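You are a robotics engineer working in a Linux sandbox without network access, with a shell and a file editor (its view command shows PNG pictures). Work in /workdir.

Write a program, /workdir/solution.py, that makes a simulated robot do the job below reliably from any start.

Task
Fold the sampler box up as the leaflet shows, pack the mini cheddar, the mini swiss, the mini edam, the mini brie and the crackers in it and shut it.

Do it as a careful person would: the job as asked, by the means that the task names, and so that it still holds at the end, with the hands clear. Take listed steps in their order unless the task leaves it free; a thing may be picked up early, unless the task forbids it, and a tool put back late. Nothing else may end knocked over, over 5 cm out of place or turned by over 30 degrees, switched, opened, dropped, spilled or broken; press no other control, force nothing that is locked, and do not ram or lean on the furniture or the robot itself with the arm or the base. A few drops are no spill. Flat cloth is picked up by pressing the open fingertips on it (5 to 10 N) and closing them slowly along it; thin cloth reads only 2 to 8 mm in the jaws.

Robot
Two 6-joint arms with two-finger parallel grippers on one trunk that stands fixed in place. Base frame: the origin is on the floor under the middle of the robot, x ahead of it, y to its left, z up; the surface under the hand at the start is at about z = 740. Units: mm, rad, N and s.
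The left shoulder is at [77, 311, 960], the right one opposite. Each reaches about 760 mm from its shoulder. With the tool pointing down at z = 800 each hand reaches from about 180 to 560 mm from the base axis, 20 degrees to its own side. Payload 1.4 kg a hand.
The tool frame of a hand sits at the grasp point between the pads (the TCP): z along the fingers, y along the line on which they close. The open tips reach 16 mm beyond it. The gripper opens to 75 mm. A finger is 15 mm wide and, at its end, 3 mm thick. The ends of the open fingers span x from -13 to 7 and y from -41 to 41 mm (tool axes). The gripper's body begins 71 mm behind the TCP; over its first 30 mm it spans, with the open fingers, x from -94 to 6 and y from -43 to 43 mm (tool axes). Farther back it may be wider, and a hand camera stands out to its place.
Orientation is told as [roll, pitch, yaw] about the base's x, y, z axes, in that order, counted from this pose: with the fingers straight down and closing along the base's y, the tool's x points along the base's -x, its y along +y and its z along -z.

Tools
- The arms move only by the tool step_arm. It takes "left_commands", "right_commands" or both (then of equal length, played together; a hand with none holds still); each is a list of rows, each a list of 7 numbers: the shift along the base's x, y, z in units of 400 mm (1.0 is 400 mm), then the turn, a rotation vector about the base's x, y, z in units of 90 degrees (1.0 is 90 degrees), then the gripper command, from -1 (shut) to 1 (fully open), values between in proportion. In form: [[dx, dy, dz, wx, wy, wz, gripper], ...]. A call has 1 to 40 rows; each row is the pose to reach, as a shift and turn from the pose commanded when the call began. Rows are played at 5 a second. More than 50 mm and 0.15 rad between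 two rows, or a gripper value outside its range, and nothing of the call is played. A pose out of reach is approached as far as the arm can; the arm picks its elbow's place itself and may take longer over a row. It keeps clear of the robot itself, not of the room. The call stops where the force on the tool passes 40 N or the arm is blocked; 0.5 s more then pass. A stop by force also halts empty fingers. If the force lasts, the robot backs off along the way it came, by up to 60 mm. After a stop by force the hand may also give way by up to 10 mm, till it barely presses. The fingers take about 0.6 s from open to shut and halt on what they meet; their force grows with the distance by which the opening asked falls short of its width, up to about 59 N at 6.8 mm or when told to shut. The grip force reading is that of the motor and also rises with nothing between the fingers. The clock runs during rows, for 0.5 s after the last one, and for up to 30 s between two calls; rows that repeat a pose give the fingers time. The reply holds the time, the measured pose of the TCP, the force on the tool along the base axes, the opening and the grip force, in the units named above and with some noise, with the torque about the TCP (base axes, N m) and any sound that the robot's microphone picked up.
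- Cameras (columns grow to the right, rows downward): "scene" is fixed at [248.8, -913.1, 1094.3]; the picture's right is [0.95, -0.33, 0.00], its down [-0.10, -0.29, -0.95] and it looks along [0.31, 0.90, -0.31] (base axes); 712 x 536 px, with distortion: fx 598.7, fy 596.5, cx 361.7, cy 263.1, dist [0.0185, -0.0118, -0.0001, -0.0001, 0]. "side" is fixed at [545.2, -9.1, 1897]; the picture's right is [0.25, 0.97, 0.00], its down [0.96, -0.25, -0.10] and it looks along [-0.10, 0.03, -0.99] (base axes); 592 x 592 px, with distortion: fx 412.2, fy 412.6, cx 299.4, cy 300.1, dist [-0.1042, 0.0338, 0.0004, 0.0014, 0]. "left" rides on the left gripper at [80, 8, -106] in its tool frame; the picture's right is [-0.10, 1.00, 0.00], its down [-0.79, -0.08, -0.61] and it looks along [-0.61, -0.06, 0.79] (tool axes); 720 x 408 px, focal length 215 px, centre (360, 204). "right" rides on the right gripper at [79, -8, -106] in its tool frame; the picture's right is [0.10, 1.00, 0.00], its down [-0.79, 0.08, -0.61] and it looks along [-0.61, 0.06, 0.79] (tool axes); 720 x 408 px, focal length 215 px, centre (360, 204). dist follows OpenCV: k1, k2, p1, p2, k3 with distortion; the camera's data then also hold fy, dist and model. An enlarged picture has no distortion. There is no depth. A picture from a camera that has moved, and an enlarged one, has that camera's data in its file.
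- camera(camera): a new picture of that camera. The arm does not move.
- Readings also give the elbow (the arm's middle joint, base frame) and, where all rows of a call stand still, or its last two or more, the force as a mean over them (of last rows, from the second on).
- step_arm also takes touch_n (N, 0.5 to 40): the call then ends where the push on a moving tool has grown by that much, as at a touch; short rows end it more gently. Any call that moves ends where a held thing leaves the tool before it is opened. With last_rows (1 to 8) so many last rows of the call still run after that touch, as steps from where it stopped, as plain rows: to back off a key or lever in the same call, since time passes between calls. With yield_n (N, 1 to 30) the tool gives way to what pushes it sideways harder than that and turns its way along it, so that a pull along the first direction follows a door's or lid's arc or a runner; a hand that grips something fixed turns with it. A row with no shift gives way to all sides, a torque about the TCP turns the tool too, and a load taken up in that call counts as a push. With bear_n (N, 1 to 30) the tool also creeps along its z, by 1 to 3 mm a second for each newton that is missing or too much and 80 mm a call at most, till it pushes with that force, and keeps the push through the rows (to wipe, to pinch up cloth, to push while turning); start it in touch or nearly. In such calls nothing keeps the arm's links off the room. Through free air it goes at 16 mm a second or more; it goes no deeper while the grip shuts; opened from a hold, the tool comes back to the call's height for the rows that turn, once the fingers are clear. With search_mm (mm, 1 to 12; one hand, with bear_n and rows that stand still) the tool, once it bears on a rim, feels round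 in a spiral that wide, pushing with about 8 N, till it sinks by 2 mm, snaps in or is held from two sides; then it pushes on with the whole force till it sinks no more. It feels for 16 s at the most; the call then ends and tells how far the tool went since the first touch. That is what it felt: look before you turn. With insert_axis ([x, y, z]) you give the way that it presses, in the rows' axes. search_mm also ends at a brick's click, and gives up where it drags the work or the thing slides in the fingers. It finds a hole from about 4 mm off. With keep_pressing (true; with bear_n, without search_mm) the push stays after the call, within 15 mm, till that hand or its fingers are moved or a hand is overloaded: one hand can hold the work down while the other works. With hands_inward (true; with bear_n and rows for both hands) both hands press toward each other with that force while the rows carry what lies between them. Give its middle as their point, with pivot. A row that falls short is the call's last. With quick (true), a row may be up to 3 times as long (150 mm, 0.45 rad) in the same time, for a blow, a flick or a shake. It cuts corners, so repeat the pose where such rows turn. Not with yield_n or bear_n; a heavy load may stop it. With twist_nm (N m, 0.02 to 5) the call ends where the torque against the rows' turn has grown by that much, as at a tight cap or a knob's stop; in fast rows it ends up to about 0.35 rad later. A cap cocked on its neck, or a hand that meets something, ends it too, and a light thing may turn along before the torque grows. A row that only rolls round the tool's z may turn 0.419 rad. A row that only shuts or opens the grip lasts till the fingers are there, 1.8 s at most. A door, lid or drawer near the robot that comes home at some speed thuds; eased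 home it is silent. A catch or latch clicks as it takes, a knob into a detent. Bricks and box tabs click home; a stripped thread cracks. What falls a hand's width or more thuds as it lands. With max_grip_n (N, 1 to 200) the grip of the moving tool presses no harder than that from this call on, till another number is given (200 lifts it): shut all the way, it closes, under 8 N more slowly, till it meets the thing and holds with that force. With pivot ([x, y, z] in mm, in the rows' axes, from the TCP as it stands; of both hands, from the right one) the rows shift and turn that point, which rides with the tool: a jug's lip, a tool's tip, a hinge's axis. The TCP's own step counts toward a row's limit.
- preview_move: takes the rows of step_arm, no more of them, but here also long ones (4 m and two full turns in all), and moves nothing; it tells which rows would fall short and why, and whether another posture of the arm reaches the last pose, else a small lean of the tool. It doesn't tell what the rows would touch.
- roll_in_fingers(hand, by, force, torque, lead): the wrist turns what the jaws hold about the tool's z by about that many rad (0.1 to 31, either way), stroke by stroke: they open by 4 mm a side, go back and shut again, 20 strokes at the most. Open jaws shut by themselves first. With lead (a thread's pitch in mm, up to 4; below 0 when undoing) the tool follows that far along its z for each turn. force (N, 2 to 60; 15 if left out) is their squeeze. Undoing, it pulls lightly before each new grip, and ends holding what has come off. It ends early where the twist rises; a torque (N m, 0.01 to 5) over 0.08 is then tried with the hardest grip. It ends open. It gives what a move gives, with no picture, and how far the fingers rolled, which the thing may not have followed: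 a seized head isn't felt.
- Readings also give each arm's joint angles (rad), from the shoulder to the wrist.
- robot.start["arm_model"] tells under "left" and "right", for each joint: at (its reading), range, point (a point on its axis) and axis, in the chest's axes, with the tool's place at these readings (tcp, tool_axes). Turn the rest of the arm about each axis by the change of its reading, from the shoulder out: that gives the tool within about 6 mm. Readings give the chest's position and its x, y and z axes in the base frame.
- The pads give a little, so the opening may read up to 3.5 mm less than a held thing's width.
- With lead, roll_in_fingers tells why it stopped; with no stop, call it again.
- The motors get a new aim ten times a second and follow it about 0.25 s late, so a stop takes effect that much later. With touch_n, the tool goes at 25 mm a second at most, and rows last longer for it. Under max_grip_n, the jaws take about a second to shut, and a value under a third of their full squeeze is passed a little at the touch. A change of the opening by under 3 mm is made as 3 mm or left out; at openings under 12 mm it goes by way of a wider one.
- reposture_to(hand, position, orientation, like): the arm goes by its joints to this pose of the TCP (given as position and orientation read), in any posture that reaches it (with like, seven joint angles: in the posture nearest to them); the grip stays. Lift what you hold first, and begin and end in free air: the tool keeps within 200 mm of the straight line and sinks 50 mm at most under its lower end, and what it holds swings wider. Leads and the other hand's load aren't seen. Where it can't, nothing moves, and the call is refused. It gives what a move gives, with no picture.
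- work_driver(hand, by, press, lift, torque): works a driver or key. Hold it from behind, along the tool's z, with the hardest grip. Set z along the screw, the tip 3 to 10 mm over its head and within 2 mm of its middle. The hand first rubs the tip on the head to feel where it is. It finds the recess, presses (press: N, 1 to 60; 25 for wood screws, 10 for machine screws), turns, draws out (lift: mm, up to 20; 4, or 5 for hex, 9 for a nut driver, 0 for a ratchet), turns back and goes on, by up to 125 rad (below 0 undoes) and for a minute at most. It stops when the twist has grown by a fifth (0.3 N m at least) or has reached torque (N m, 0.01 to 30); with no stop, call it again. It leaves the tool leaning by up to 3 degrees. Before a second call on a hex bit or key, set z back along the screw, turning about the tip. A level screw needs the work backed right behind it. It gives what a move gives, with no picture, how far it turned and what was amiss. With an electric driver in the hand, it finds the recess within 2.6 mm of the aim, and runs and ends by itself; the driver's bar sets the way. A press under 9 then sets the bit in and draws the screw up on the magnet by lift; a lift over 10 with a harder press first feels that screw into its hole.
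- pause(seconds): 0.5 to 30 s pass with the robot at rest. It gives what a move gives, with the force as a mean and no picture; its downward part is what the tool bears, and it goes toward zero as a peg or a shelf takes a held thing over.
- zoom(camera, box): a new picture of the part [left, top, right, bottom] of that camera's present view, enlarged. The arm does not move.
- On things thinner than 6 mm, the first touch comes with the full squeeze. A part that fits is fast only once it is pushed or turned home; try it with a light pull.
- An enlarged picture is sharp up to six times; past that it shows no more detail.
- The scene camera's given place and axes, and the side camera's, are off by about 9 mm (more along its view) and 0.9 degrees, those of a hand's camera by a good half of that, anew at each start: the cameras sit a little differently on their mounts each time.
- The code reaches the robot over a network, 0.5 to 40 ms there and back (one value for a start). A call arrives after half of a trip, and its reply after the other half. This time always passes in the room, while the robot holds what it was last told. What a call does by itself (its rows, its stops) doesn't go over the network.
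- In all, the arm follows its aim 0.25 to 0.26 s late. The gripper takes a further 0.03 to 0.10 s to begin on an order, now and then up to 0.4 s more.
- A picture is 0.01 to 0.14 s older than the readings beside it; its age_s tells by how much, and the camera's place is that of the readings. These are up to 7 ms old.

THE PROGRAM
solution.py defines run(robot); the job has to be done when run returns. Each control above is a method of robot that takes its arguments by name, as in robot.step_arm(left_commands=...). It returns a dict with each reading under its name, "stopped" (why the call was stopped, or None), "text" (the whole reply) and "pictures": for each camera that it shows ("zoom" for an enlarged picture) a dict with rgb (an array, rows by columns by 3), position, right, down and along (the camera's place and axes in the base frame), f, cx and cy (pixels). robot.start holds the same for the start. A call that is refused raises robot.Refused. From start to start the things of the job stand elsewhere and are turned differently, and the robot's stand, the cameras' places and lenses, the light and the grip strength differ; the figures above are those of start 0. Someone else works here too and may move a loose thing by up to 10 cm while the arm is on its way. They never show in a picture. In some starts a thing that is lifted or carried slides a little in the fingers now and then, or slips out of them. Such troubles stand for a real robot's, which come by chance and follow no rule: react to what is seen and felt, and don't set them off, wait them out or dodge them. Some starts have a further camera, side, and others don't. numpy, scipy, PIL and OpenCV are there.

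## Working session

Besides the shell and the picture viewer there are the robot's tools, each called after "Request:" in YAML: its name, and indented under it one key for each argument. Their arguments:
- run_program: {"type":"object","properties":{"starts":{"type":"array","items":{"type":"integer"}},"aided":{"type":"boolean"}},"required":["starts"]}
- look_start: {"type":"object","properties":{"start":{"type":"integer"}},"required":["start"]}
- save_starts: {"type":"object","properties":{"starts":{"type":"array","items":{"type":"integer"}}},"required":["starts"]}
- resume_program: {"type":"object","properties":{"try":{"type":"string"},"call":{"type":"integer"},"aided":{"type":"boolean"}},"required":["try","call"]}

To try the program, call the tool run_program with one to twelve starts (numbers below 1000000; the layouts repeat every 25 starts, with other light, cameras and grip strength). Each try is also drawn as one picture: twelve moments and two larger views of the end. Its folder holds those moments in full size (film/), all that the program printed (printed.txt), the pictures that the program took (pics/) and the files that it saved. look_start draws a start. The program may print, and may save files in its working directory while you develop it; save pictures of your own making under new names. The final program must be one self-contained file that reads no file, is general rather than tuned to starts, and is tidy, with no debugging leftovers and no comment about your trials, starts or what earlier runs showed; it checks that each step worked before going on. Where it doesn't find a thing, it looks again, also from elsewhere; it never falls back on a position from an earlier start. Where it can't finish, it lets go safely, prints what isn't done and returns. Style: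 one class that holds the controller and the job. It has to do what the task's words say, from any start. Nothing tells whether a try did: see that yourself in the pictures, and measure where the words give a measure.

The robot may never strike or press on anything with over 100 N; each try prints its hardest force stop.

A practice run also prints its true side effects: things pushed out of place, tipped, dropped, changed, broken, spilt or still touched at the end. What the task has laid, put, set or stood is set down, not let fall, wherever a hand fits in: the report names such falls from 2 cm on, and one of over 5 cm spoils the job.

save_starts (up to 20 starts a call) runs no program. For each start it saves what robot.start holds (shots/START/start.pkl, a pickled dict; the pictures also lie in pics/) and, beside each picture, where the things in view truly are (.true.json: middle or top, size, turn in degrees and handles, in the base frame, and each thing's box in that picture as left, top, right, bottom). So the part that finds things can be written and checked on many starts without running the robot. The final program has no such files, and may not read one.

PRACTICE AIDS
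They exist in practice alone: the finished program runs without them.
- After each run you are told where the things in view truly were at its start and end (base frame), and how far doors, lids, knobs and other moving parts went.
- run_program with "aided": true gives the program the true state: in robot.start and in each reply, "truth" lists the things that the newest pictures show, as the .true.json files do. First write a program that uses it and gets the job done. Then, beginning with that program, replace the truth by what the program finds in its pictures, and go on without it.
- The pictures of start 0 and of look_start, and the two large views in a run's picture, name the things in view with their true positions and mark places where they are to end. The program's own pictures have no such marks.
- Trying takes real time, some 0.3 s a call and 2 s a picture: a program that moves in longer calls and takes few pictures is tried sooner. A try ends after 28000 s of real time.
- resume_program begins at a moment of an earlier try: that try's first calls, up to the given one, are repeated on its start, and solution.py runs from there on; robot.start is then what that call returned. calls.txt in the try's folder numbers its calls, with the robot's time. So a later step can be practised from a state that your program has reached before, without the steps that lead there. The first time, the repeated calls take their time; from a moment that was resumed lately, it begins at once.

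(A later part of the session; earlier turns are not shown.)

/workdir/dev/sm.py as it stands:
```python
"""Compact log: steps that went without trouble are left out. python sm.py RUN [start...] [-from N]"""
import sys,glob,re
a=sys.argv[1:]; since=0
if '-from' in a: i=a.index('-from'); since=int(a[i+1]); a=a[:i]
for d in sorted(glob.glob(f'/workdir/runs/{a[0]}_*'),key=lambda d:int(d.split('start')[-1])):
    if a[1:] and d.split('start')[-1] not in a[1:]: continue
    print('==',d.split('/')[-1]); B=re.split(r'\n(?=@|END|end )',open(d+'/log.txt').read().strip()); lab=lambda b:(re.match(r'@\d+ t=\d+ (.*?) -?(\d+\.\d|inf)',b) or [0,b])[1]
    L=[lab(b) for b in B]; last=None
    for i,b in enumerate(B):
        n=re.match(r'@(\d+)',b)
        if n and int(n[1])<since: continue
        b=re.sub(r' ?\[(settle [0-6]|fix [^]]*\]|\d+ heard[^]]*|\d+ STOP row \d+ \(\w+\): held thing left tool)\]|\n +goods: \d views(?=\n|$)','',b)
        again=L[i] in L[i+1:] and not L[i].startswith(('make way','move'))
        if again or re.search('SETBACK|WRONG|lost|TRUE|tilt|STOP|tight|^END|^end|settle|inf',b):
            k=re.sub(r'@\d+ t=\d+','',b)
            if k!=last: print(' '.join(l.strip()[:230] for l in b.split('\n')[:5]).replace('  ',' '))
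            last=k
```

```bash
cd /workdir/dev; python sm.py 104 | cut -c1-420
```

```text
== 104_start250
@64 t=69 lift the side+ 2.9 r1.8 alo=0,fli=1,pit=15 -> (451,5,149) off [-4.5 1.5 0.5] s+=20 [91 STOP row 5 (right): blocked ] nip:56 nip:49
@232 t=208 move the cheddar 4.5 l4.8 pla=[360_292__-2],gri=[-1__0__0] | l5.0 pla=[412_415___2],gri=[-1__0__0] SETBACK 241 cheddar has moved bring_box/set_aside/relocate/carry/arrive/confirm/confirm -> goods: cheddar off 84
@323 t=310 lift the side- 1.4 r2.6 alo=80,fli=-1,pit=15 -> (385,26,170) off [-4.  0.5 0.5] s-=12 [348 STOP row 5 (right): blocked ] nip:41 [356 STOP row 5 (right): blocked ] nip:48
@977 t=829 lift the inner wall 1.7 l0.8 alo=0,fli=1,pit=30 -> (435,152,170) off [0. 4. 0.1] inner=5 [996 STOP row 5 (left): blocked ] nip:55 nip:47
@1059 t=899 make way to raise the front wall 4.8 l3.1 alo=40,fli=-1,pit=0 -> [settle 7]
@1096 t=924 raise the front wall 3.8 l3.2 alo=15,fli=1,lea=35,pit=0 | r2.6 spo=[_0_40],hea=192,pit=30 -> front=40 TRUE inner=24
@1207 t=1001 roll the front wall 3.5 l2.7 alo=25,fli=1,lea=45,pit=0 | r2.1 spo=[25_60],hea=168,pit=30 -> (423,96,179) off [ 0.8 -3.2 -0.4] front=90 inner=100 fe+=90 s-=90 top=80 [1273 STOP row 5 (right): blocked ]
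@1305 t=1069 lift the wing- 2.0 r2.3 alo=312,fli=1,pit=0 -> w-=20 [1324 STOP row 5 (right): blocked ] nip:44 [1332 STOP row 5 (right): blocked ] nip:41
@1342 t=1106 fold the wing- 1.9 r1.0 alo=243,fli=1,ske=0,lea=5,pit=0 | l1.0 spo=[_55_216],hea=288,pit=-15 ->
@2053 t=1649 fetch the edam 3.1 l3.6 goa=[556_174__-3],han=[45__0] -> goods: edam off 23 WRONG edam [-6.6 -1.9 -0.8]
@2131 t=1713 pack the swiss 3.7 r2.7 pla=[_397_-446___-2],gri=[_1_28_14] | r1.2 pla=[442__67___6],gri=[_1_28_14] -> (339,17,192) off [-61.9 -3.4 11.7] 42.0/51.1/0.5 42.0/46.5/7.1 goods: edam off 7 swiss off 89 WRONG swiss [  6.4  5.6 -146.8] mini swiss tilt 55
@2180 t=1757 fetch the swiss 3.6 l2.2 goa=[482_159__-3],han=[12_45] SETBACK 2195 swiss has moved pack/bring_box/set_aside/relocate/fetch/arrive/confirm/confirm -> back=28 goods: swiss off 12 mini swiss tilt 55
@2381 t=1903 pack the brie 3.2 l4.6 pla=[534_459___2],gri=[__1__28_-14] | l0.9 pla=[441_-28___6],gri=[__1__28_-14] SETBACK 2426 brie was missed pack/carry/grasp 44.0/63.8/1.6 44.0/63.8/1.0 72.0/71.5/0.0 43.7/65.7/1.3 43.7/65.7/1.8 72.0/71.7/0.0 43.4/63.0/1.5 43.4/63.0/1.3 72.0/72.0/0.1 43.1/60.3/2.1 43.1/60.3/1.6 72.0/72.3/0.1 ->
@2481 t=1979 pack the cheddar 4.3 l4.0 pla=[331_425___2],gri=[-1__0__0] | l1.5 pla=[411__20___3],gri=[-1__0__0] -> 36.0/48.2/0.1 36.0/39.9/4.5 goods: 18 views cheddar lost swiss off 676 WRONG swiss [ 472.4 -482.2 176.2]
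@2526 t=2083 fetch the swiss -inf SETBACK 2560 no way to fetch swiss pack/relocate -> goods: 18 views cheddar lost WRONG swiss [ 472.4 -481.2 176.2]
@2560 t=2154 fetch the swiss -inf SETBACK 2594 no way to fetch swiss pack/relocate -> goods: 18 views cheddar lost WRONG swiss [ 472.4 -482.2 176.2]
@2594 t=2221 fetch the swiss -inf SETBACK 2628 no way to fetch swiss pack/relocate -> goods: 18 views cheddar lost WRONG swiss [ 472.4 -481.2 176.2]
@2628 t=2287 fetch the swiss -inf SETBACK 2662 no way to fetch swiss pack/relocate -> goods: 18 views cheddar lost WRONG swiss [ 472.4 -482.2 176.2]
@2662 t=2360 fetch the swiss -inf SETBACK 2696 no way to fetch swiss pack/relocate -> goods: 18 views cheddar lost WRONG swiss [ 472.4 -481.2 176.2]
@2696 t=2435 fetch the swiss -inf SETBACK 2730 no way to fetch swiss pack/relocate -> goods: 18 views cheddar lost WRONG swiss [ 472.4 -482.2 176.2]
@2730 t=2509 fetch the swiss -inf SETBACK 2764 no way to fetch swiss pack/relocate -> goods: 18 views cheddar lost WRONG swiss [ 472.4 -481.2 176.2]
@2764 t=2583 fetch the swiss -inf SETBACK 2798 no way to fetch swiss pack/relocate -> goods: 18 views cheddar lost WRONG swiss [ 472.4 -482.2 176.2]
@2798 t=2664 fetch the swiss -inf SETBACK 2832 no way to fetch swiss pack/relocate -> TRUE (399,22,181) goods: 18 views cheddar lost WRONG swiss [ 472.4 -481.2 176.2]
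@2832 t=2744 fetch the swiss -inf
END Stuck('fetch the swiss')
end t=2744 calls=2866 cpu=779 mb=422
== 104_start251
survey t=67 (478,109,172) errors 13 5.1 table 290.0 -> goods: WRONG edam [  0.7  -8. -163.6]
@826 t=667 lift the inner wall 3.5 l1.5 alo=22,fli=1,pit=15 -> (429,111,180) off [-3.5 4.  0.5] inner=7 nip:60 nip:53
@1027 t=808 roll the front wall 3.4 l2.0 alo=0,fli=1,lea=45,pit=0 | r2.0 spo=[-25__60],hea=192,pit=30 SETBACK 1095 held off its way roll/follow/follow -> front=52 s+=81
@1287 t=996 fold the wing- 1.8 r1.0 alo=266,fli=1,ske=0,lea=5,pit=0 | l1.1 spo=[_55_216],hea=288,pit=-15 -> w-=81
@1365 t=1052 fold the wing- 1.2 r1.0 alo=243,fli=-1,ske=0,lea=5,pit=30 | l1.8 spo=[_55_181],hea=288,pit=0 -> w-=96 [1388 STOP row 4 (left): blocked ]
@1804 t=1375 pack the crackers 4.3 r2.3 pla=[_532_-452___-2],gri=[-1__0__0] | r1.6 pla=[357_-27___3],gri=[-1__0__0] -> [settle 10] 39.7/47.5/0.0 39.7/41.9/4.1
@1851 t=1411 pack the edam 2.6 l5.3 pla=[549_453___4],gri=[_-1__15_-14] | l0.7 pla=[357__68___3],gri=[_-1__15_-14] -> TRUE (399,25,180) 42.0/53.6/0.0 42.0/46.5/6.4 goods: edam off 9
@1900 t=1449 pack the swiss 3.7 r4.6 pla=[_395_-454___-2],gri=[_1_28_14] | r1.2 pla=[438__69___6],gri=[_1_28_14] SETBACK 1933 row 2 (right): held thing left tool pack/carry/set_down/travel/play 42.0/54.3/0.3 42.0/46.3/5.4 -> goods: swiss off 7
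@2171 t=1672 shut the lid 3.5 r1.3 alo=-62,fli=-1,ske=0,lea=45,pit=0 | l2.8 til=38,spi=315,ske=0 | l2.1 alo=50,fli=1,sla=36,pit=15 | r2.6 til=38,spi=135,ske=0 -> back=92 lid=90 flap=70 be+=82 be-=83 w-=64 TRUE flap=89 TRUE be+=90
end t=1760 calls=2301 cpu=183 mb=308
== 104_start252
@291 t=261 lift the side- 1.4 r3.1 alo=80,fli=-1,pit=15 -> (377,26,170) off [-9.5 -4. -0.3] s+=84 [316 STOP row 5 (right): blocked ] nip:32 nip:24 nip:23 nip:21
@350 t=331 lift the side- 1.5 l2.6 alo=-80,fli=1,pit=15 -> (364,30,172) off [-13.  4.5  2.4] nip:35 nip:14 nip:0 nip:0
@444 t=433 lift the side- 1.4 l2.5 alo=-40,fli=-1,pit=-15 -> (384,37,172) off [-4. 7. 2.] nip:27 nip:32 nip:32 nip:15
@1078 t=958 lift the inner wall 2.8 l1.3 alo=0,fli=1,pit=30 -> (425,110,172) off [-6.5 0.  1.1] inner=10 nip:48 nip:33 nip:32 nip:47
@1505 t=1278 lift the wing- 1.5 r1.7 alo=312,fli=1,pit=0 -> nip:26 nip:23 nip:8 nip:24
@1599 t=1367 lift the wing- 1.3 r2.0 alo=289,fli=1,pit=-15 -> nip:26 nip:17 nip:23 nip:14
@1658 t=1423 lift the wing- 1.7 r1.7 alo=312,fli=-1,pit=15 -> [1683 STOP row 5 (right): blocked ] nip:16 nip:20 nip:14 nip:9
@1717 t=1481 lift the wing- 1.8 r2.2 alo=220,fli=-1,pit=30 -> (427,92,180) off [ 2.5 -3.5 0. ] [1744 STOP row 5 (right): blocked ] nip:31 nip:21 nip:14 nip:15
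@1921 t=1648 fold the wing+ 0.8 r1.0 alo=289,fli=-1,ske=0,lea=15,pit=0 | l2.8 spo=[-20_181],hea=0,pit=30 -> w+=87
@2030 t=1734 fold the wing+ 1.3 l0.9 alo=220,fli=-1,ske=0,lea=28,pit=30 | r2.2 spo=[-20_321],hea=168,pit=30 -> w+=94 [2088 STOP row 2 (left): blocked ]
@2439 t=2036 fetch the swiss 3.5 r3.6 goa=[_588_-211___-1],han=[_25_180] ->
@2458 t=2055 fetch the swiss 3.9 r2.5 goa=[_556_-173___-1],han=[_12_180] ->
@2485 t=2076 fetch the swiss 2.0 r3.1 goa=[_540_-216___-1],han=[_12_135] ->
@2512 t=2098 fetch the swiss 2.8 r1.7 goa=[_525_-396___-1],han=[__0_180] ->
@2603 t=2177 fetch the brie 3.5 l3.7 goa=[529_406__-3],han=[35__0] SETBACK 2614 brie has moved pack/relocate/fetch/arrive/confirm/confirm -> goods: brie off 94
@2620 t=2192 fetch the brie 3.9 l4.8 goa=[509_460__-3],han=[25__0] ->
@2647 t=2218 fetch the brie 4.5 l5.6 goa=[459_442__-3],han=[12_90] ->
@2674 t=2236 fetch the brie 4.4 l3.7 goa=[412_410__-3],han=[_12_135] ->
@2699 t=2254 fetch the brie 4.2 l3.4 goa=[377_375__-3],han=[12_45] ->
@2718 t=2270 fetch the brie 4.3 l2.9 goa=[330_363__-3],han=[__0_180] ->
@2741 t=2287 fetch the brie 3.7 l2.3 goa=[327_314__-3],han=[_12_180] ->
@2764 t=2305 fetch the brie 3.7 l2.5 goa=[318_268__-3],han=[0_0] ->
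@2826 t=2355 fetch the brie 4.0 l2.8 goa=[337_293__-2],han=[12__0] ->
@2853 t=2376 fetch the brie 3.7 l2.5 goa=[324_338__-2],han=[__0_135] ->
END Stuck('fetch the brie')
end t=2392 calls=2884 cpu=291 mb=317
== 104_start254
@890 t=745 lift the inner wall 3.0 l1.6 alo=0,fli=1,pit=30 -> inner=9 nip:53 nip:49
@1184 t=964 roll the front wall 3.5 l2.0 alo=0,fli=1,lea=45,pit=0 | r2.1 spo=[-25__60],hea=192,pit=30 SETBACK 1248 held off its way roll/follow/follow -> front=51 inner=32 s+=85
@1475 t=1174 make way to lift the wing+ 4.8 l4.0 alo=0,fli=1,pit=0 -> TRUE w-=89
@1506 t=1206 lift the wing+ 1.2 r1.6 alo=220,fli=1,pit=0 -> (442,107,179) off [ 3.5 -1.8 -0.2] w+=13 TRUE w-=89 nip:47 nip:41
@2010 t=1600 pack the edam 4.3 l3.4 pla=[536_455___2],gri=[_-1_-15_-14] | l2.0 pla=[359__65___3],gri=[_-1_-15_-14] SETBACK 2047 row 12 (left): held thing left tool pack/carry/set_down/travel/play 42.0/51.3/0.0 42.0/46.4/6.2 -> goods: edam off 112
@2290 t=1813 pack the cheddar 4.2 l3.0 pla=[288_487___2],gri=[-1__0__0] | l1.4 pla=[412__16___3],gri=[-1__0__0] -> 36.0/48.3/0.0 36.0/39.9/3.9 goods: 18 views swiss off 401 WRONG swiss [ 403.7  8. -164.7]
@2331 t=1909 fetch the swiss -inf SETBACK 2365 no way to fetch swiss pack/relocate -> TRUE (400,20,181) goods: WRONG swiss [ 403.7  8. -164.7]
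@2365 t=1909 fetch the swiss -inf SETBACK 2373 no way to fetch swiss pack/relocate -> TRUE (400,20,181) goods: WRONG swiss [ 403.7  8. -164.7]
@2373 t=1909 fetch the swiss -inf SETBACK 2381 no way to fetch swiss pack/relocate -> TRUE (400,20,181) goods: WRONG swiss [ 403.7  8. -164.7]
@2381 t=1909 fetch the swiss -inf SETBACK 2389 no way to fetch swiss pack/relocate -> goods: WRONG swiss [ 403.7  8. -164.7]
@2389 t=1909 fetch the swiss -inf SETBACK 2397 no way to fetch swiss pack/relocate -> goods: WRONG swiss [ 403.7  8. -164.7]
@2397 t=1909 fetch the swiss -inf SETBACK 2405 no way to fetch swiss pack/relocate -> s+=90 TRUE (400,20,181) goods: WRONG swiss [ 403.7  8. -164.7]
@2405 t=1909 fetch the swiss -inf SETBACK 2413 no way to fetch swiss pack/relocate -> TRUE (400,20,181) goods: WRONG swiss [ 403.7  8. -164.7]
@2413 t=1909 fetch the swiss -inf SETBACK 2421 no way to fetch swiss pack/relocate -> TRUE (400,20,181) goods: WRONG swiss [ 403.7  8. -164.7]
@2421 t=1909 fetch the swiss -inf SETBACK 2429 no way to fetch swiss pack/relocate -> TRUE (400,20,181) goods: WRONG swiss [ 403.7  8. -164.7]
@2429 t=1909 fetch the swiss -inf SETBACK 2437 no way to fetch swiss pack/relocate -> TRUE (400,20,181) goods: WRONG swiss [ 403.7  8. -164.7]
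@2437 t=1909 fetch the swiss -inf
END Stuck('fetch the swiss')
end t=1909 calls=2445 cpu=314 mb=411
== 104_start255
survey t=66 (438,52,188) errors 13 2.2 table 254.0 -> goods: WRONG edam [ -0.9 15.8 -39.3]
@64 t=66 lift the side+ 2.1 l1.7 alo=-40,fli=-1,pit=0 -> (434,51,189) off [-4.  0.  0.4] s+=16 nip:55 nip:49 goods: WRONG edam [ -2.9 17.8 -35.3]
@109 t=109 fold the side+ 1.9 r0.9 alo=40,fli=1,ske=0,lea=28,pit=30 | l1.5 spo=[-55_-35],hea=96,pit=0 -> s+=86 fe+=-34 be+=-33 goods: WRONG edam [ -0.9 15.8 -39.3]
@191 t=166 make way to lift the side- 4.8 l3.5 alo=40,fli=-1,pit=0 -> goods: WRONG edam [ -0.9 13.8 -31.3]
@218 t=198 lift the side- 1.3 l1.5 alo=-80,fli=-1,pit=0 -> (410,71,181) off [-4.  1.  0.4] s-=20 nip:53 nip:49 goods: WRONG edam [ -2.9 17.8 -35.3]
@261 t=245 fold the side- 1.3 l1.8 alo=-40,fli=-1,ske=0,lea=5,pit=-15 | r1.8 spo=[20_35],hea=144,pit=30 -> s-=81 fe-=-24 be-=-26 goods: edam off 8 WRONG edam [ 0.1 10.8 -25.3]
@351 t=317 make way to fold the front ear- 4.8 l2.8 alo=40,fli=-1,pit=0 -> (400,24,181) off [0. 3.5 1.2] goods: WRONG edam [ 0.1  9.8 -25.3]
@388 t=346 fold the front ear- 2.7 l1.0 lea=0,pit=0,fli=-1,ske=0 | r1.4 spo=[_50_-20],hea=48,pit=15 -> fe-=86 goods: edam off 9 WRONG edam [ -3.9 17.8 -37.3]
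@470 t=404 fold the back ear- 1.4 r1.0 lea=-10,pit=-15,fli=1,ske=15 | l1.4 spo=[_50_-20],hea=144,pit=0 -> be-=88 goods: WRONG edam [ -0.9 14.8 -35.3]
@546 t=457 make way to fold the front ear+ 4.8 l2.7 alo=40,fli=-1,pit=0 -> goods: WRONG edam [ -1.9 13.8 -27.3]
@579 t=483 fold the front ear+ 2.0 l0.9 lea=10,pit=15,fli=-1,ske=0 | r1.4 spo=[_0_20],hea=96,pit=0 -> s+=82 fe+=89 goods: WRONG edam [ -1.9 15.8 -27.3]
@659 t=540 fold the back ear+ 1.7 r0.9 lea=0,pit=30,fli=1,ske=0 | l1.5 spo=[__0_-20],hea=96,pit=0 -> be+=84 w-=5 goods: WRONG edam [ 0.1 14.8 -35.3]
@733 t=591 move the brie 4.3 l3.4 pla=[546_366___0],gri=[_1_15_14] | l3.2 pla=[536_455__-1],gri=[_1_15_14] -> 44.0/56.0/0.1 44.0/48.2/5.6 goods: WRONG edam [ -0.9 13.8 -33.3]
@945 t=794 lift the inner wall 3.4 l1.3 alo=22,fli=1,pit=15 -> (446,157,181) off [-0.5 5. -0.1] inner=10 nip:55 nip:52
@1152 t=969 crease the wall's top 3.9 l3.0 alo=15,fli=1,pit=15 -> (425,104,181) off [ 0. -11.  -0.4] front=24 inner=97 top=78 TRUE inner=64
@1211 t=1024 roll the front wall 3.5 l2.8 alo=0,fli=1,lea=45,pit=0 | r2.0 spo=[_0_60],hea=216,pit=30 SETBACK 1258 held off its way roll/begin/approach/approach [settle 15] -> front=13 inner=11 top=50
@1274 t=1079 roll the front wall 2.8 l1.8 alo=25,fli=1,lea=40,pit=0 | r1.4 spo=[25_40],hea=48,pit=0 SETBACK 1363 held off its way roll/follow/follow [settle 7] -> front=52 inner=23 s+=86 fe-=91
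@1693 t=1413 lift the wing+ 1.1 r1.6 alo=220,fli=-1,pit=-15 -> (431,107,189) off [-9.5 -2.5 -1.9] nip:20 nip:26 nip:25 nip:0
@1752 t=1484 lift the wing+ 1.4 r1.5 alo=312,fli=1,pit=0 -> nip:44 nip:26 nip:23 nip:20
@1805 t=1568 lift the wing+ 1.3 r1.8 alo=243,fli=-1,pit=0 -> w+=14 w-=85 TRUE w-=92 nip:42 nip:0 nip:42
@1865 t=1631 lift the wing+ 1.2 r1.7 alo=289,fli=1,pit=15 -> (427,105,186) off [-3. -0.5 -0.5] w+=23 TRUE w-=92 nip:42 nip:40
@1915 t=1681 fold the wing+ 1.2 r0.9 alo=266,fli=1,ske=0,lea=28,pit=30 | l1.1 spo=[-55_181],hea=72,pit=30 SETBACK 1978 held off its way fold/follow/follow -> (424,100,188) off [-3.5 -5.  2.1] w+=56
@2038 t=1792 fold the wing+ 1.2 l0.9 alo=220,fli=-1,ske=0,lea=28,pit=30 | r2.2 spo=[-20_321],hea=168,pit=30 -> w+=100 TRUE (413,151,180)
@2290 t=2008 make way to fold the back ear+ 4.8 l3.4 alo=0,fli=1,pit=0 -> TRUE be+=82
@2536 t=2224 fold the back wall 3.6 r2.1 alo=0,fli=-1,ske=0,lea=45,pit=0 | l1.3 spo=[__0_-70],hea=0,pit=15 -> back=31 goods: WRONG edam [ -0.9  8.8 -16.3]
@2615 t=2270 make way to pack 4.8 l4.3 alo=0,fli=1,pit=0 -> (404,20,181) off [4. 0.3 1. ] TRUE be+=90
@2656 t=2298 fetch the crackers 3.9 r3.2 goa=[_527_-421____1],han=[25__0] -> TRUE be+=90 goods: 7 views crackers off 10
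@2683 t=2341 pack the crackers 4.6 r2.3 pla=[_527_-411____1],gri=[1_0_0] | r3.1 pla=[364_-30___6],gri=[1_0_0] -> be+=89 [settle 7] 39.7/45.4/0.1 39.7/40.6/4.8
@2833 t=2477 move the brie 4.6 l2.8 pla=[537_457__-1],gri=[__1___0_-14] | l3.2 pla=[478_436__-1],gri=[__1___0_-14] -> [settle 7] 44.0/56.0/0.0 44.0/48.4/20.2
@2884 t=2538 pack the brie 3.7 l1.6 pla=[476_440__-1],gri=[__1__28_-14] | l1.2 pla=[445_-29___6],gri=[__1__28_-14] SETBACK 2904 brie has moved pack/carry/arrive/confirm/confirm -> goods: 6 views brie off 88
@3062 t=2693 shut the lid 3.2 r1.7 alo=62,fli=-1,ske=0,lea=55,pit=20 | l2.5 til=38,spi=0,ske=0 | l1.7 alo=-25,fli=1,sla=36,pit=0 | r4.6 til=38,spi=180,ske=0 -> back=90 lid=88 flap=96 be+=80 w+=78 be-=81 w-=68 TRUE flap=87 TRUE be+=90 TRUE be-=90
end t=2790 calls=3214 cpu=635 mb=321
== 104_start256
survey t=65 (437,146,154) errors 12 1.7 table 246.0 -> front=21 inner=101 top=80 TRUE front=-0 TRUE inner=-0
@64 t=65 lift the side+ 2.7 l2.0 alo=-40,fli=1,pit=0 -> s+=18 TRUE front=0 TRUE inner=-0 nip:54 nip:49
@103 t=106 fold the side+ 2.7 l1.6 alo=0,fli=1,ske=0,lea=28,pit=0 | r1.6 spo=[-55__70],hea=192,pit=30 -> s+=80 fe+=-29 be+=-31 TRUE front=0 TRUE inner=-0
@393 t=352 lift the side- 0.5 l2.7 alo=-80,fli=1,pit=30 -> (422,33,181) off [-7.5 2.  1.5] nip:0 nip:31 nip:34 nip:33
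@667 t=565 move the swiss 4.7 r3.7 pla=[_457_-408___-1],gri=[_1__0_14] | r3.3 pla=[_479_-436____1],gri=[_1__0_14] SETBACK 702 row 2 (right): held thing left tool bring_box/set_aside/relocate/carry/set_down/travel/play 42.0/55.0/0.1 42.0/46.4/2.4 ->
@794 t=656 fold the front ear+ 2.2 l1.0 lea=10,pit=30,fli=-1,ske=0 | r1.2 spo=[__0_-20],hea=144,pit=30 SETBACK 866 row 2 (right): 40 N fold_ear/follow/follow/play [866 STOP row 2 (right): 40 N ] -> fe+=93
@1102 t=873 lift the inner wall 3.5 l1.6 alo=22,fli=1,pit=15 -> (430,109,180) off [-0.5 3.7 -0.2] inner=8 nip:53 nip:52
@1289 t=1007 roll the front wall 3.4 l2.0 alo=0,fli=1,lea=45,pit=0 | r2.1 spo=[-25__60],hea=192,pit=30 SETBACK 1357 held off its way roll/follow/follow -> front=51 inner=22 s+=85
@2098 t=1580 fetch the edam 4.1 l2.1 goa=[541_345__-1],han=[_12_180] -> [settle 13]
@2313 t=1759 pack the cheddar 4.2 l3.6 pla=[358_462__-1],gri=[1_0_0] | l1.5 pla=[409__18___6],gri=[1_0_0] SETBACK 2358 cheddar was missed pack/carry/grasp 36.0/42.9/0.0 36.0/33.9/0.0 64.0/64.0/0.0 35.7/49.1/0.1 35.7/33.9/0.0 64.0/64.0/0.1 35.4/48.0/0.1 35.4/35.9/0.0 64.0/64.0/0.1 35.1/48.0/0.1 35.1/33.1/0.0 64.0/64.0/0.1 -> goods: cheddar off 80
@2417 t=1837 shut the lid 3.2 r2.0 alo=-62,fli=-1,ske=0,lea=55,pit=20 | l5.1 til=48,spi=0,ske=0 | l1.4 alo=50,fli=1,sla=36,pit=15 | r3.3 til=38,spi=180,ske=0 -> back=90 lid=89 w+=79 be-=81 w-=68 TRUE flap=88 TRUE be+=90 TRUE be-=90
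end t=1928 calls=2557 cpu=209 mb=306
== 104_start257
@777 t=619 lift the inner wall 2.9 l1.4 alo=0,fli=1,pit=30 -> inner=10 nip:52 nip:48
@1413 t=1091 lift the wing+ 1.2 r2.0 alo=312,fli=-1,pit=0 -> w+=12 nip:45 nip:41
@2056 t=1602 pack the brie 3.6 l1.2 pla=[496_284__-2],gri=[__1__28_-14] | l1.1 pla=[443_-29___6],gri=[__1__28_-14] -> 44.0/56.8/0.1 44.0/48.2/4.1 goods: 18 views swiss lost
@2103 t=1704 move the cheddar 3.1 l1.1 pla=[615_431__-2],gri=[-1_47__0] | l1.5 pla=[492_384___2],gri=[-1_47__0] -> [settle 7] 36.0/45.8/1.3 36.0/39.9/6.5 goods: 18 views swiss lost
@2172 t=1801 pack the cheddar 4.5 l4.7 pla=[490_389___2],gri=[-1__0__0] | l1.9 pla=[413__20___3],gri=[-1__0__0] -> 36.0/46.9/0.0 36.0/39.6/21.1 goods: 18 views WRONG swiss [ 397.5 -272.8 164. ]
@2247 t=1910 fetch the swiss -inf SETBACK 2281 no way to fetch swiss pack/relocate -> goods: WRONG swiss [ 397.5 -272.8 164. ]
@2281 t=1910 fetch the swiss -inf SETBACK 2289 no way to fetch swiss pack/relocate -> goods: WRONG swiss [ 397.5 -272.8 164. ]
@2289 t=1910 fetch the swiss -inf SETBACK 2297 no way to fetch swiss pack/relocate -> TRUE (402,23,180) goods: WRONG swiss [ 397.5 -272.8 164. ]
@2297 t=1910 fetch the swiss -inf SETBACK 2305 no way to fetch swiss pack/relocate -> goods: WRONG swiss [ 397.5 -272.8 164. ]
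@2305 t=1910 fetch the swiss -inf SETBACK 2313 no way to fetch swiss pack/relocate -> TRUE (402,23,180) goods: WRONG swiss [ 397.5 -272.8 164. ]
@2313 t=1910 fetch the swiss -inf SETBACK 2321 no way to fetch swiss pack/relocate -> w-=103 TRUE w-=95 TRUE (402,23,180) goods: WRONG swiss [ 397.5 -272.8 164. ]
@2321 t=1910 fetch the swiss -inf SETBACK 2329 no way to fetch swiss pack/relocate -> TRUE w-=95 TRUE (402,23,180) goods: WRONG swiss [ 397.5 -272.8 164. ]
@2329 t=1910 fetch the swiss -inf SETBACK 2337 no way to fetch swiss pack/relocate -> TRUE (402,23,180) goods: WRONG swiss [ 397.5 -272.8 164. ]
@2337 t=1910 fetch the swiss -inf SETBACK 2345 no way to fetch swiss pack/relocate -> TRUE (402,23,180) goods: WRONG swiss [ 397.5 -272.8 164. ]
@2345 t=1910 fetch the swiss -inf SETBACK 2353 no way to fetch swiss pack/relocate -> w-=98 TRUE (402,23,180) goods: WRONG swiss [ 397.5 -272.8 164. ]
@2353 t=1910 fetch the swiss -inf
END Stuck('fetch the swiss')
end t=1910 calls=2361 cpu=375 mb=414
== 104_start258
@124 t=128 lift the side- 2.5 l2.4 alo=-40,fli=-1,pit=0 -> (356,81,158) off [-11.  4.5  1.4] s-=13 nip:31 nip:49
@789 t=626 move the edam 4.4 l3.3 pla=[542_344__-2],gri=[_1__0_14] | l3.2 pla=[551_395___2],gri=[_1__0_14] -> [settle 9] 42.0/54.8/0.0 42.0/46.5/3.7
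@877 t=694 lift the inner wall 3.3 l1.1 alo=22,fli=1,pit=15 -> (426,116,181) off [-4.  3.7 0.5] inner=9 nip:56 nip:53
@1234 t=947 lift the wing- 1.4 r1.2 alo=312,fli=1,pit=0 -> w-=21 [1251 STOP row 5 (right): blocked ] nip:42 nip:20 nip:42
@1576 t=1194 raise the lid 4.0 r1.5 fli=1,pit=0,alo=270 | l3.0 spo=[50__0],hea=96,pit=0 -> back=15 TRUE (434,102,180) [settle 9]
@1714 t=1292 make way to pack 4.8 l4.2 alo=0,fli=1,pit=0 -> TRUE (399,21,180)
@1970 t=1484 pack the cheddar 3.9 l3.2 pla=[307_366__-1],gri=[-1_15__0] | l1.3 pla=[409__18___3],gri=[-1_15__0] SETBACK 1981 cheddar has moved pack/carry/arrive/confirm/confirm -> goods: cheddar off 74
@2036 t=1540 shut the lid 2.8 r1.7 alo=62,fli=-1,ske=-20,lea=45,pit=0 | l3.5 til=38,spi=315,ske=0 | l1.2 alo=-50,fli=1,sla=36,pit=0 | r4.6 til=38,spi=180,ske=0 -> (409,53,183) off [10.5 34.  3.6] back=90 lid=84 flap=92 be+=80 w+=120 w-=70 TRUE w+=97 TRUE be+=89
@2238 t=1676 shut the lid 4.0 r4.0 til=28,spi=90,ske=0 | l4.1 til=28,spi=0,ske=0 | l2.7 alo=0,fli=1,sla=45,pit=15 | r4.1 til=28,spi=225,ske=0 -> (406,92,183) off [-2.5 38.8 -0.3] lid=90 flap=53 w+=82 TRUE flap=87 TRUE w+=97 TRUE w-=100
end t=1766 calls=2386 cpu=125 mb=366
== 104_start259
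@673 t=564 fold the back ear- 2.4 r1.2 lea=0,pit=0,fli=1,ske=15 | l1.0 spo=[_50_115],hea=48,pit=30 -> be-=87 [settle 14]
@1014 t=813 lift the inner wall 2.7 l0.9 alo=22,fli=1,pit=15 -> inner=5 nip:59 nip:52
@1053 t=844 lift the inner wall 1.8 l1.2 alo=22,fli=1,pit=15 -> inner=10 nip:55 nip:51
@1238 t=980 roll the front wall 3.5 l2.2 alo=0,fli=1,lea=45,pit=0 | r2.0 spo=[-25__60],hea=192,pit=30 SETBACK 1290 held off its way roll/follow/follow -> front=52
@1855 t=1470 raise the lid 4.4 r2.6 fli=1,pit=0,alo=270 | l3.0 spo=[50__0],hea=96,pit=0 -> back=14 [settle 7]
@2280 t=1812 shut the lid 2.7 r1.8 alo=-62,fli=-1,ske=-20,lea=55,pit=0 | l4.6 til=38,spi=315,ske=0 | l1.2 alo=25,fli=1,sla=36,pit=30 | r4.0 til=38,spi=180,ske=0 -> back=88 lid=93 be+=78 w+=82 s-=90 be-=78 w-=70 TRUE flap=86 TRUE be+=90 TRUE be-=90
end t=1909 calls=2426 cpu=216 mb=305
== 104_start260
@528 t=473 move the swiss 4.2 r2.1 pla=[_310_-411____3],gri=[_-1_-15_-14] | r4.0 pla=[_314_-459___-2],gri=[_-1_-15_-14] SETBACK 537 swiss has moved bring_box/set_aside/relocate/carry/arrive/confirm/confirm -> goods: swiss off 69
@866 t=723 lift the inner wall 3.6 l1.7 alo=22,fli=1,pit=15 -> (428,114,180) off [-2.  3.5 0.2] inner=7 nip:53 nip:48
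@1057 t=859 roll the front wall 3.4 l2.0 alo=0,fli=1,lea=45,pit=0 | r2.0 spo=[-25__60],hea=192,pit=30 SETBACK 1117 held off its way roll/follow/follow -> front=51 s+=84 s-=84
@1221 t=972 lift the wing- 1.8 r2.1 alo=312,fli=1,pit=0 -> nip:31 nip:24 nip:24 nip:24
@1282 t=1026 lift the wing- 2.0 r2.8 alo=266,fli=-1,pit=15 -> (425,101,176) off [-4.5 -1.5 -2.1] s+=88 nip:1 nip:26 nip:22 nip:25
@1454 t=1167 lift the wing+ 0.6 r1.4 alo=243,fli=1,pit=-15 -> (420,100,173) off [-4.5 -1.5 -1.8] nip:32 nip:29 nip:24 nip:19
@1513 t=1219 lift the wing+ 0.3 r1.2 alo=220,fli=1,pit=-15 -> (412,100,172) off [-8.  0.5 -1.6] nip:28 nip:28 nip:28 nip:0
@2356 t=1864 shut the lid 2.8 r2.0 alo=-62,fli=-1,ske=0,lea=55,pit=20 | l5.0 til=48,spi=0,ske=0 | l1.0 alo=25,fli=1,sla=36,pit=30 | r4.1 til=38,spi=180,ske=0 -> back=89 lid=93 flap=68 be+=81 w+=83 w-=72 TRUE flap=86 TRUE be+=90
end t=1956 calls=2502 cpu=209 mb=303
```

```bash
cd /workdir; grep -n "^def \|^[A-Z_]* = " src/vision.py; sed -n '/^def hidden_by/,$p' src/vision.py; cat dev/iv.py; cat dev/ig.py
```

```text
6:def camera_of(picture):
10:def project(picture, pose, points):
21:def in_view(picture, pose, points, border=3, uv=None):
28:def sample(image, uv):
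33:def colour_masks(picture):
42:def flat_outline(step=5.0):
57:CARD_COLOUR = vec(170, 143, 106)
60:def locate_blank(views, near=None, cell=5.0):
83:def colour_gains(picture, pose, place):
92:def fit_camera_to_blank(picture, pose, place):
128:def peaks(score, value, offsets):
136:def linearise(function, steps):
141:def study(picture, pose, distance):
161:def probe(view, image, points):
168:def locate_furniture(views, place, cell=4.0):
194:def scattered(count):
199:def panel_marks(name, step=7.0):
215:MARKS = {name: panel_marks(name) for name in PANELS}
216:BOUNDS = np.array([[panel.outline.min(0) + 1, panel.outline.max(0) - 1] for panel in PANELS.values()])
217:ENTRIES = ["x", "y", "yaw", *(name for name in CREASES if name != "top")]
218:RANGES = {**dict.fromkeys(EARS, (-60, 126, 3)), **dict.fromkeys((*SIDES, *WINGS, "flap"), (0, 126, 3)),
222:def state_of(place, angles):
226:def meaning(state):
233:def frames_of(states):
239:def outline_of(name, frame):
243:def silhouette(view, frames):
251:def cover_score(views, images, frames, names, stride=1):
263:def rims_of(frames, names, stride=1):
269:def in_sight(views, frames, points):
283:def rim_score(views, blur, frames, names, stride=1):
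290:def rim_match(view, edges, points, directions):
301:def scan(state, choices, rate, pull=0.0):
311:def around(state, count, **steps):
316:def find_place(views, state, steps):
325:def find_angles(views, state, names):
337:def correct_aim(view, state, reach=rad(0.6)):
348:def fit_to_box(view, state, pivot, chance):
368:def track_box(views, state):
388:def item_marks(shape, spacing=4.0):
399:SHAPES = {name: [changed(shape, name=name, marks=item_marks(shape), odds=odds) for shape, odds in ((flat, 0), (on_edge(flat), -0.1))]
403:def hidden_by(view, balls, blocks):
416:def item_evidence(view, frames, hidden):
432:def item_score(views, item, places, stride=1):
441:def clutter(views, name, place):
447:def fit_item(views, item, most=180):
458:def fit_shapes(views, name, place):
462:def item_peaks(views, name, low, high, count=2, cell=6.0):
474:def locate_items(views, known, packed, table):
def hidden_by(view, balls, blocks):
    """The pixels that balls and blocks cover."""
    mask = np.zeros(view.card.shape, np.uint8)
    for centre, radius in zip(*balls):
        depth = (centre - view.pose[1]) @ view.pose[0][:, 2]
        if depth > 3 * radius:
            cv2.circle(mask, project(view.picture, view.pose, centre).astype(int).tolist(), int(view.picture["f"] * radius / depth), 1, -1)
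    for axes, middle, half in blocks:
        corners = project(view.picture, view.pose, middle + np.array(list(product((-1, 1), repeat=3))) * half @ axes.T)
        cv2.fillConvexPoly(mask, cv2.convexHull(np.clip(corners, -9000, 9000).astype(np.int32)), 1)
    return mask


def item_evidence(view, frames, hidden):
    """For each item, how much each pixel speaks for it: its own colours do, and those of the table and the box's floor against."""
    warm, sallow, total = view.warm, view.sallow, view.total
    golden, lemon = ramp(sallow, 0.11, 0.14), ramp(sallow - 1.9 * warm, -0.02, 0.02)
    own = {"crackers": ramp(sallow, -0.06, -0.09), "edam": ramp(warm, 0.11, 0.16) * ramp(sallow, 0.035, 0.015),
           "brie": ramp(sallow, -0.005, -0.02) * ramp(sallow, -0.08, -0.06) * ramp(total, 280, 360) * ramp(warm, 0.03, 0),
           "swiss": golden * lemon, "cheddar": golden * (1 - lemon)}
    card = cv2.dilate(silhouette(view, frames), np.ones((5, 5), np.uint8)) * ramp(np.hypot(warm - 0.065, sallow - 0.088), 0.06, 0.04)
    walls = silhouette(view, {name: frame for name, frame in frames.items() if frame[0][2, 2] < 0.97 or frame[1][2] > TABLE + 9})
    lit = np.maximum(ramp(total, 150, 240), ramp(np.hypot(warm, sallow), 0.06, 0.1) * ramp(total, 40, 70))
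    thing = 0.6 * lit * (1 - view.table) * (1 - card) * (1 - hidden) - 0.8 * (view.table + card * (1 - walls))
    colours = sum(own.values())
    alike = {"swiss": own["cheddar"], "cheddar": own["swiss"], "crackers": own["brie"] + golden}
    return {name: (thing + 0.6 * (1 - hidden) * (2 * mine - colours + 0.7 * alike.get(name, 0))).astype(np.float32) for name, mine in own.items()}


def item_score(views, item, places, stride=1):
    """For each place, the evidence within the item's outline, summed over the views."""
    (axes, origin), (points, normals) = frame_at(places), item.marks
    axes, origin = axes.astype(np.float32).transpose(0, 2, 1), origin.astype(np.float32)[:, None]
    points, normals = points[::stride] @ axes + origin, normals[::stride] @ axes
    return stride * sum(view.weight * (probe(view, view.goods[item.name], points) * np.maximum(dot(normals, unit(view.pose[1] - origin))[..., 0], 0)).sum(1)
                        for view in views)


def clutter(views, name, place):
    """How much of the same evidence there is round about a place."""
    ring = frame_at(place)[1] + turn(np.linspace(0, 2 * np.pi, 40)[:, None] * UP)[None] @ vec(70, 0, ITEM_HEIGHT / 2)
    return sum(view.weight * np.maximum(probe(view, view.goods[name], ring), 0).mean() for view in views)


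def fit_item(views, item, most=180):
    """The item at its best place nearby, turned by about most degrees at the most, with its score."""
    place = item.place
    for step, turns, stride in ((6, range(-most, most + 1, 15), 5), (3, range(-12, 13, 4), 2), (1, range(-4, 5, 2), 1)):
        shifts = step * np.arange(-2, 3)
        places = place + np.array(list(product(shifts, shifts, rad(turns))))
        scores = item_score(views, item, places, stride)
        place = places[scores.argmax()]
    return changed(item, place=place, score=scores.max() - 2 * clutter(views, item.name, place) + item.odds)


def fit_shapes(views, name, place):
    return max((fit_item(views, changed(shape, place=place)) for shape in SHAPES[name]), key=lambda item: item.score)


def item_peaks(views, name, low, high, count=2, cell=6.0):
    """The likeliest spots for an item between two corners."""
    xs, ys = (np.arange(a, b, cell) for a, b in zip(low, high))
    ground = np.stack(np.broadcast_arrays(xs[:, None], ys[None], TABLE + 0.75 * ITEM_HEIGHT), -1)
    votes = sum(view.weight * np.maximum(probe(view, view.goods[name], ground), -0.3) for view in views).astype(np.float32)
    votes = cv2.blur(votes, (7, 7)) - 1.5 * cv2.blur(np.maximum(votes, 0), (25, 25))
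    for _ in range(count):
        i, j = np.unravel_index(votes.argmax(), votes.shape)
        cv2.circle(votes, (int(j), int(i)), int(45 / cell), -9.0, -1)
        yield np.array([xs[i], ys[j], 0.0])


def locate_items(views, known, packed, table):
    """The items that the views show. Known ones rather stay as they are, above all where hidden, and no two can be at one place."""
    spots, choices = [], []
    for spot in (spot for name in ITEMS for spot in item_peaks(views, name, table[0] + 15, table[1] - 15)):
        spots += [spot] * all(norm(spot - other) > 13 for other in spots)
    for name in ITEMS:
        fits, others = [], spots
        if name in known:
            old, near = known[name], fit_item(views, known[name], 0)
            fits = [(near if near.score > 0.5 else changed(near, place=old.place), 0.8 if name in packed else 0.25),
                    (fit_shapes(views, name, old.place), 0)]
            others = [spot for spot in spots if near.score < 0.4 * len(views) and norm(spot[:2] - old.place[:2]) > 15]
        fits += sorted(((fit_shapes(views, name, spot), -0.5) for spot in others), key=lambda fit: -fit[0].score)[:3]
        choices.append([fit for fit in fits if fit[0].score + fit[1] > 0] + [(None, 0)])

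    def worth(fits):
        clashes = sum(norm(a.place[:2] - b.place[:2]) < 24 for (a, _), (b, _) in combinations(fits, 2) if a and b)
        return sum(item.score + odds for item, odds in fits if item) - 9 * clashes

    return {item.name: item for item, _ in max(product(*choices), key=worth) if item}
"""python iv.py RUN_startS:n:item ... -> crops of picture and evidence round the true place"""
from ig import *
ims=[]
for a in sys.argv[1:]:
    run,n,name=a.split(':'); r=min((r for r in dataset(run) if r['shots'] and r['kind']!='observe'),key=lambda r:abs(r['shots'][0]['n']-int(n)))
    r=dict(r,shots=r['shots'][:4]); V=views_of(r); T=r['truth'][2].get(name); 
    if T is None: T=fat(r['items'])[name].place
    best=fit_shapes(V,name,T); print(a,fp(T),tilts(r).get(name),fp(best.place),best.height,'%.2f'%best.score,'clutter %.2f'%clutter(V,name,best.place),[round(float(item_score([v],best,best.place[None])[0]),2) for v in V])
    for v in V:
        c=frame_at(T)[1]+UP*11
        if not in_view(v.picture,v.pose,c[None])[0]: continue
        u=project(v.picture,v.pose,c); k=v.picture['f']*100/((c-v.pose[1])@v.pose[0][:,2])
        im=wire(v.shot,np.r_[9e3,9e3,0],r['angles'],items={name:best}); e=np.clip(128+105*v.goods[name],0,255).astype(np.uint8)[...,None].repeat(3,2)
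        ims+=[cv2.getRectSubPix(i,(int(2*k),int(2*k)),tuple(map(float,u))) for i in (im,e)]
sheet(ims,8,190)
"""Item finder on recorded goods/confirm records: python ig.py RUN_startS [from n]"""
from data import *
def views_of(r,weights=None):
    out=[]; fr=panel_frames(r['place'],r['angles'])
    for i,s in enumerate(r['shots']):
        if not s['file']: continue
        p=pic(s); p['rgb']=p['rgb'].astype(np.float32); v=study(p,s['pose'],norm(s['pose'][1]-frame_at(r['place'])[1]))
        balls=[r['hands'][k] if h==s['cam'] else r['balls'][k] for k,h in enumerate(HANDS)]
        hid=hidden_by(v,[np.concatenate(x) for x in zip(*balls)],r['furniture'])
        w=1. if r['kind']=='confirm' or s['cam'] not in HANDS else .4
        out.append(SimpleNamespace(picture=p,pose=s['pose'],goods=item_evidence(v,fr,hid),weight=w,shot=s))
    return out
def tilts(r): return {n.split()[-1]:t.get('tilt',0) for n,t in r['raw'].items() if n.split()[-1] in ITEMS and 'goal' not in n}
def err(n,it,p):
    k=len(ITEMS[n].turns); e=it.place-p; e[2]=np.degrees(wrapped(k*e[2])/k); return e
if __name__=='__main__':
  for run in sys.argv[1:]:
    R=dataset(run); print('==',run); G=[r for r in R if r['kind']=='goods']; last=None
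    for r in R:
        if not r['truth'] or not r['shots']: continue
        T,tl=r['truth'][2],tilts(r); n0=r['shots'][0]['n']
        if r['kind']=='goods':
            sig=tuple(np.round(np.concatenate([T[n] for n in sorted(T)])/3)) if T else None
            if sig==last: continue
            last=sig; r=dict(r,shots=[s for s in r['shots'] if s['n']<n0+6][:6])
            known=fat(r['old']); packed=[n for n,i in known.items() if r['angles']['front']>80 and np.abs(seen_from(r['place'],i.place)[:2]).max()<88]
            F=locate_items(views_of(r),known,packed,r['table']); out=[]
            for n in ITEMS:
                if n not in F: out.append(f'{n} LOST'); continue
                if n in T:
                    e=err(n,F[n],T[n])
                    if norm(e[:2])>6 or abs(e[2])>9 or tl[n]>10 or F[n].height>23 or F[n].score<.8 and n not in packed: out.append(f"{n} {e} s{F[n].score:.1f} tilt {tl[n]:.0f} {'EDGE' if F[n].height>23 else ''}{'P' if n in packed else ''}")
            if out: print(n0,' | '.join(out))
        elif r['kind']=='confirm' and r['item']:
            n=r['item']; old=fat(r['items'])[n]; V=views_of(r)
            if not V: continue
            near,best=fit_item(V,old,0),fit_shapes(V,n,old.place); moved=near.score<max(.25,best.score-.15) or norm((near.place-old.place)[:2])>14
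            e=err(n,old,T[n]) if n in T else np.zeros(3); really=norm(e[:2])>14 or abs(e[2])>16 or 10<tl.get(n,0)<170
            if moved!=really or really: print(n0,'confirm',n,'moved' if moved else 'ok','REALLY' if really else 'not really',f'{near.score:.2f} {best.score:.2f}',e,err(n,near,T[n]) if n in T else '','tilt',tl.get(n))
```

View /workdir/runs/104_start257/film.png

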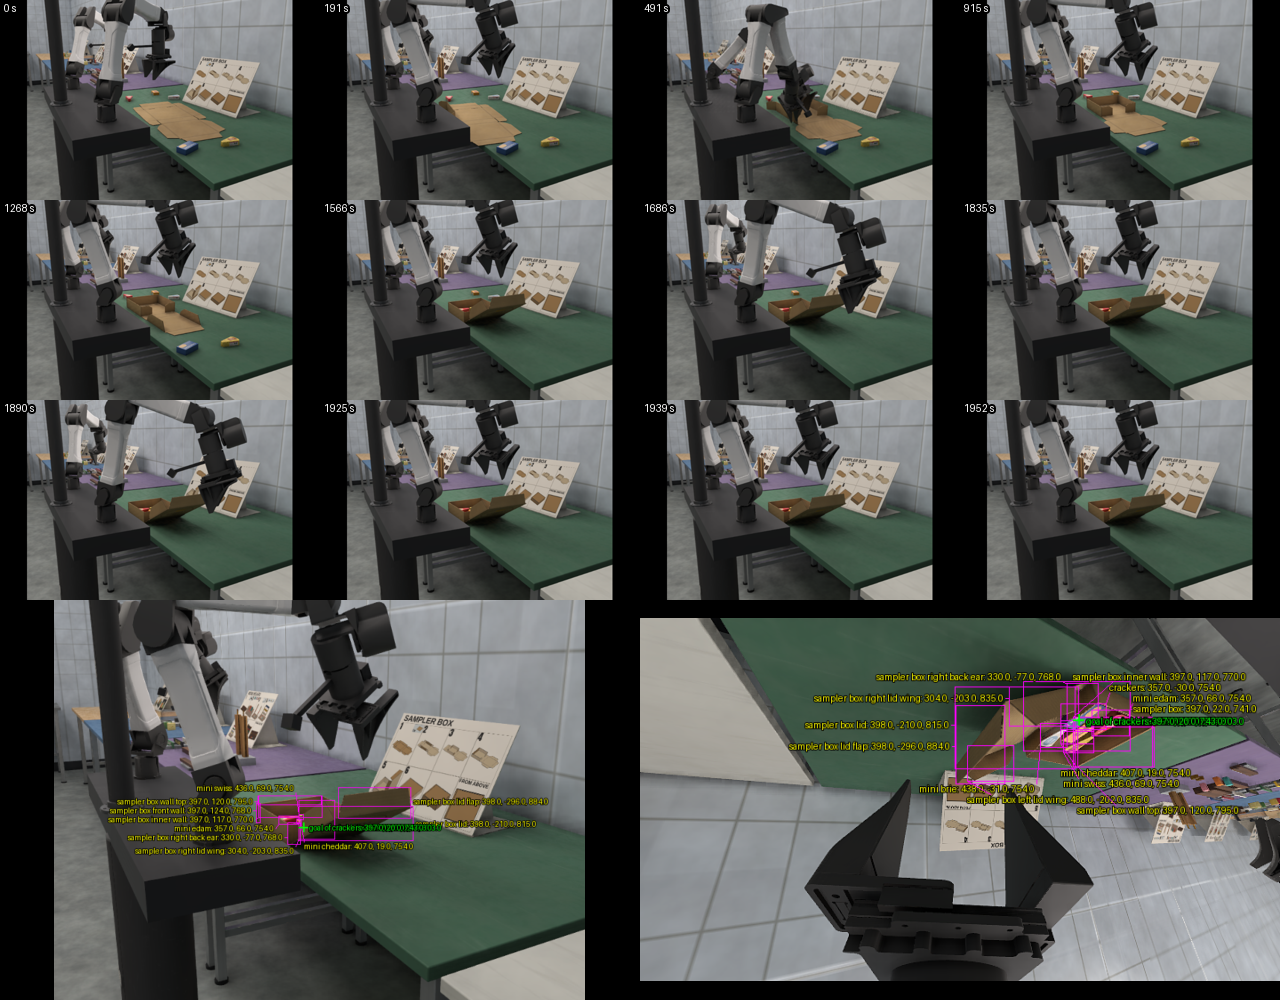

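```bash
cd /workdir/dev; cat data.py; python iv.py 104_start257:2075:swiss 104_start254:2305:swiss 104_start250:2500:swiss 104_start250:2500:cheddar
```

```text
"""Recorded observations with their pictures."""
from lab import *
import json,functools
@functools.lru_cache(None)
def dataset(run):
    d=f'/workdir/runs/{run}' if '/' not in run else run
    fs=sorted(glob.glob(d+'/pics/*.json'),key=lambda f:int(os.path.basename(f).split('_')[0])); fs=[f for f in fs if 'true' not in f and not os.path.basename(f).startswith('000')]
    metas=[json.load(open(f)) for f in fs]; R=records(d+'/obs.pkl'); j=0
    for r in R:
        for s in r['shots']:
            m=s['meta']
            k=next((k for k in range(j,len(fs)) if all(np.allclose(metas[k][q],m[q],atol=.06) for q in('f','cx','cy','position')) and abs(metas[k].get('age_s',0)-m.get('age_s',0))<.0011),None)
            s['file']=None if k is None else fs[k][:-4]+'png'
            if k is not None: j=k+1
    return R
def pic(s): return {**s['meta'],'rgb':(cv2.imread(s['file'])[...,::-1]*s.get('gains',1.)).clip(0,255).astype(np.uint8)}
def sheet(ims,cols,w,path='m.png'):
    ims=[cv2.resize(i,(w,int(w*i.shape[0]/i.shape[1])),interpolation=cv2.INTER_AREA) for i in ims]; rows=[]
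    for a in range(0,len(ims),cols):
        row=ims[a:a+cols]; h=max(i.shape[0] for i in row); row=[np.pad(i,((0,h-i.shape[0]),(0,0),(0,0))) for i in row]+[np.zeros((h,w,3),np.uint8)]*(cols-len(row)); rows.append(np.hstack(row))
    cv2.imwrite('/workdir/dev/'+path,np.vstack(rows)[...,::-1])
def wire(s,place,angles,colour=(255,0,255),im=None,items={}):
    p=pic(s); im=p['rgb'] if im is None else im
    for n,(R,t) in panel_frames(place,angles).items():
        o=PANELS[n].outline; uv=project(p,s['pose'],t+np.c_[o,0*o[:,0]]@R.T)-.5
        cv2.polylines(im,[np.round(uv*16).astype(np.int32)],True,colour,1,cv2.LINE_AA,4)
    for it in items.values():
        uv=project(p,s['pose'],item_corners(it,it.place))-.5
        cv2.polylines(im,[cv2.convexHull(np.round(uv*16).astype(np.int32))],True,colour,1,cv2.LINE_AA,4)
    return im
104_start257:2075:swiss (441,70,358) 0 (450,88,81) 22.0 0.00 clutter 0.01 [0.02]
104_start254:2305:swiss (438,64,360) 0 (418,44,164) 22.0 0.00 clutter 0.00 [0.0]
104_start250:2500:swiss (440,66,1) 0 (423,79,113) 22.0 0.04 clutter 0.01 [0.06]
104_start250:2500:cheddar (328,422,296) 0 (333,422,116) 22.0 0.98 clutter 0.07 [1.12]
```

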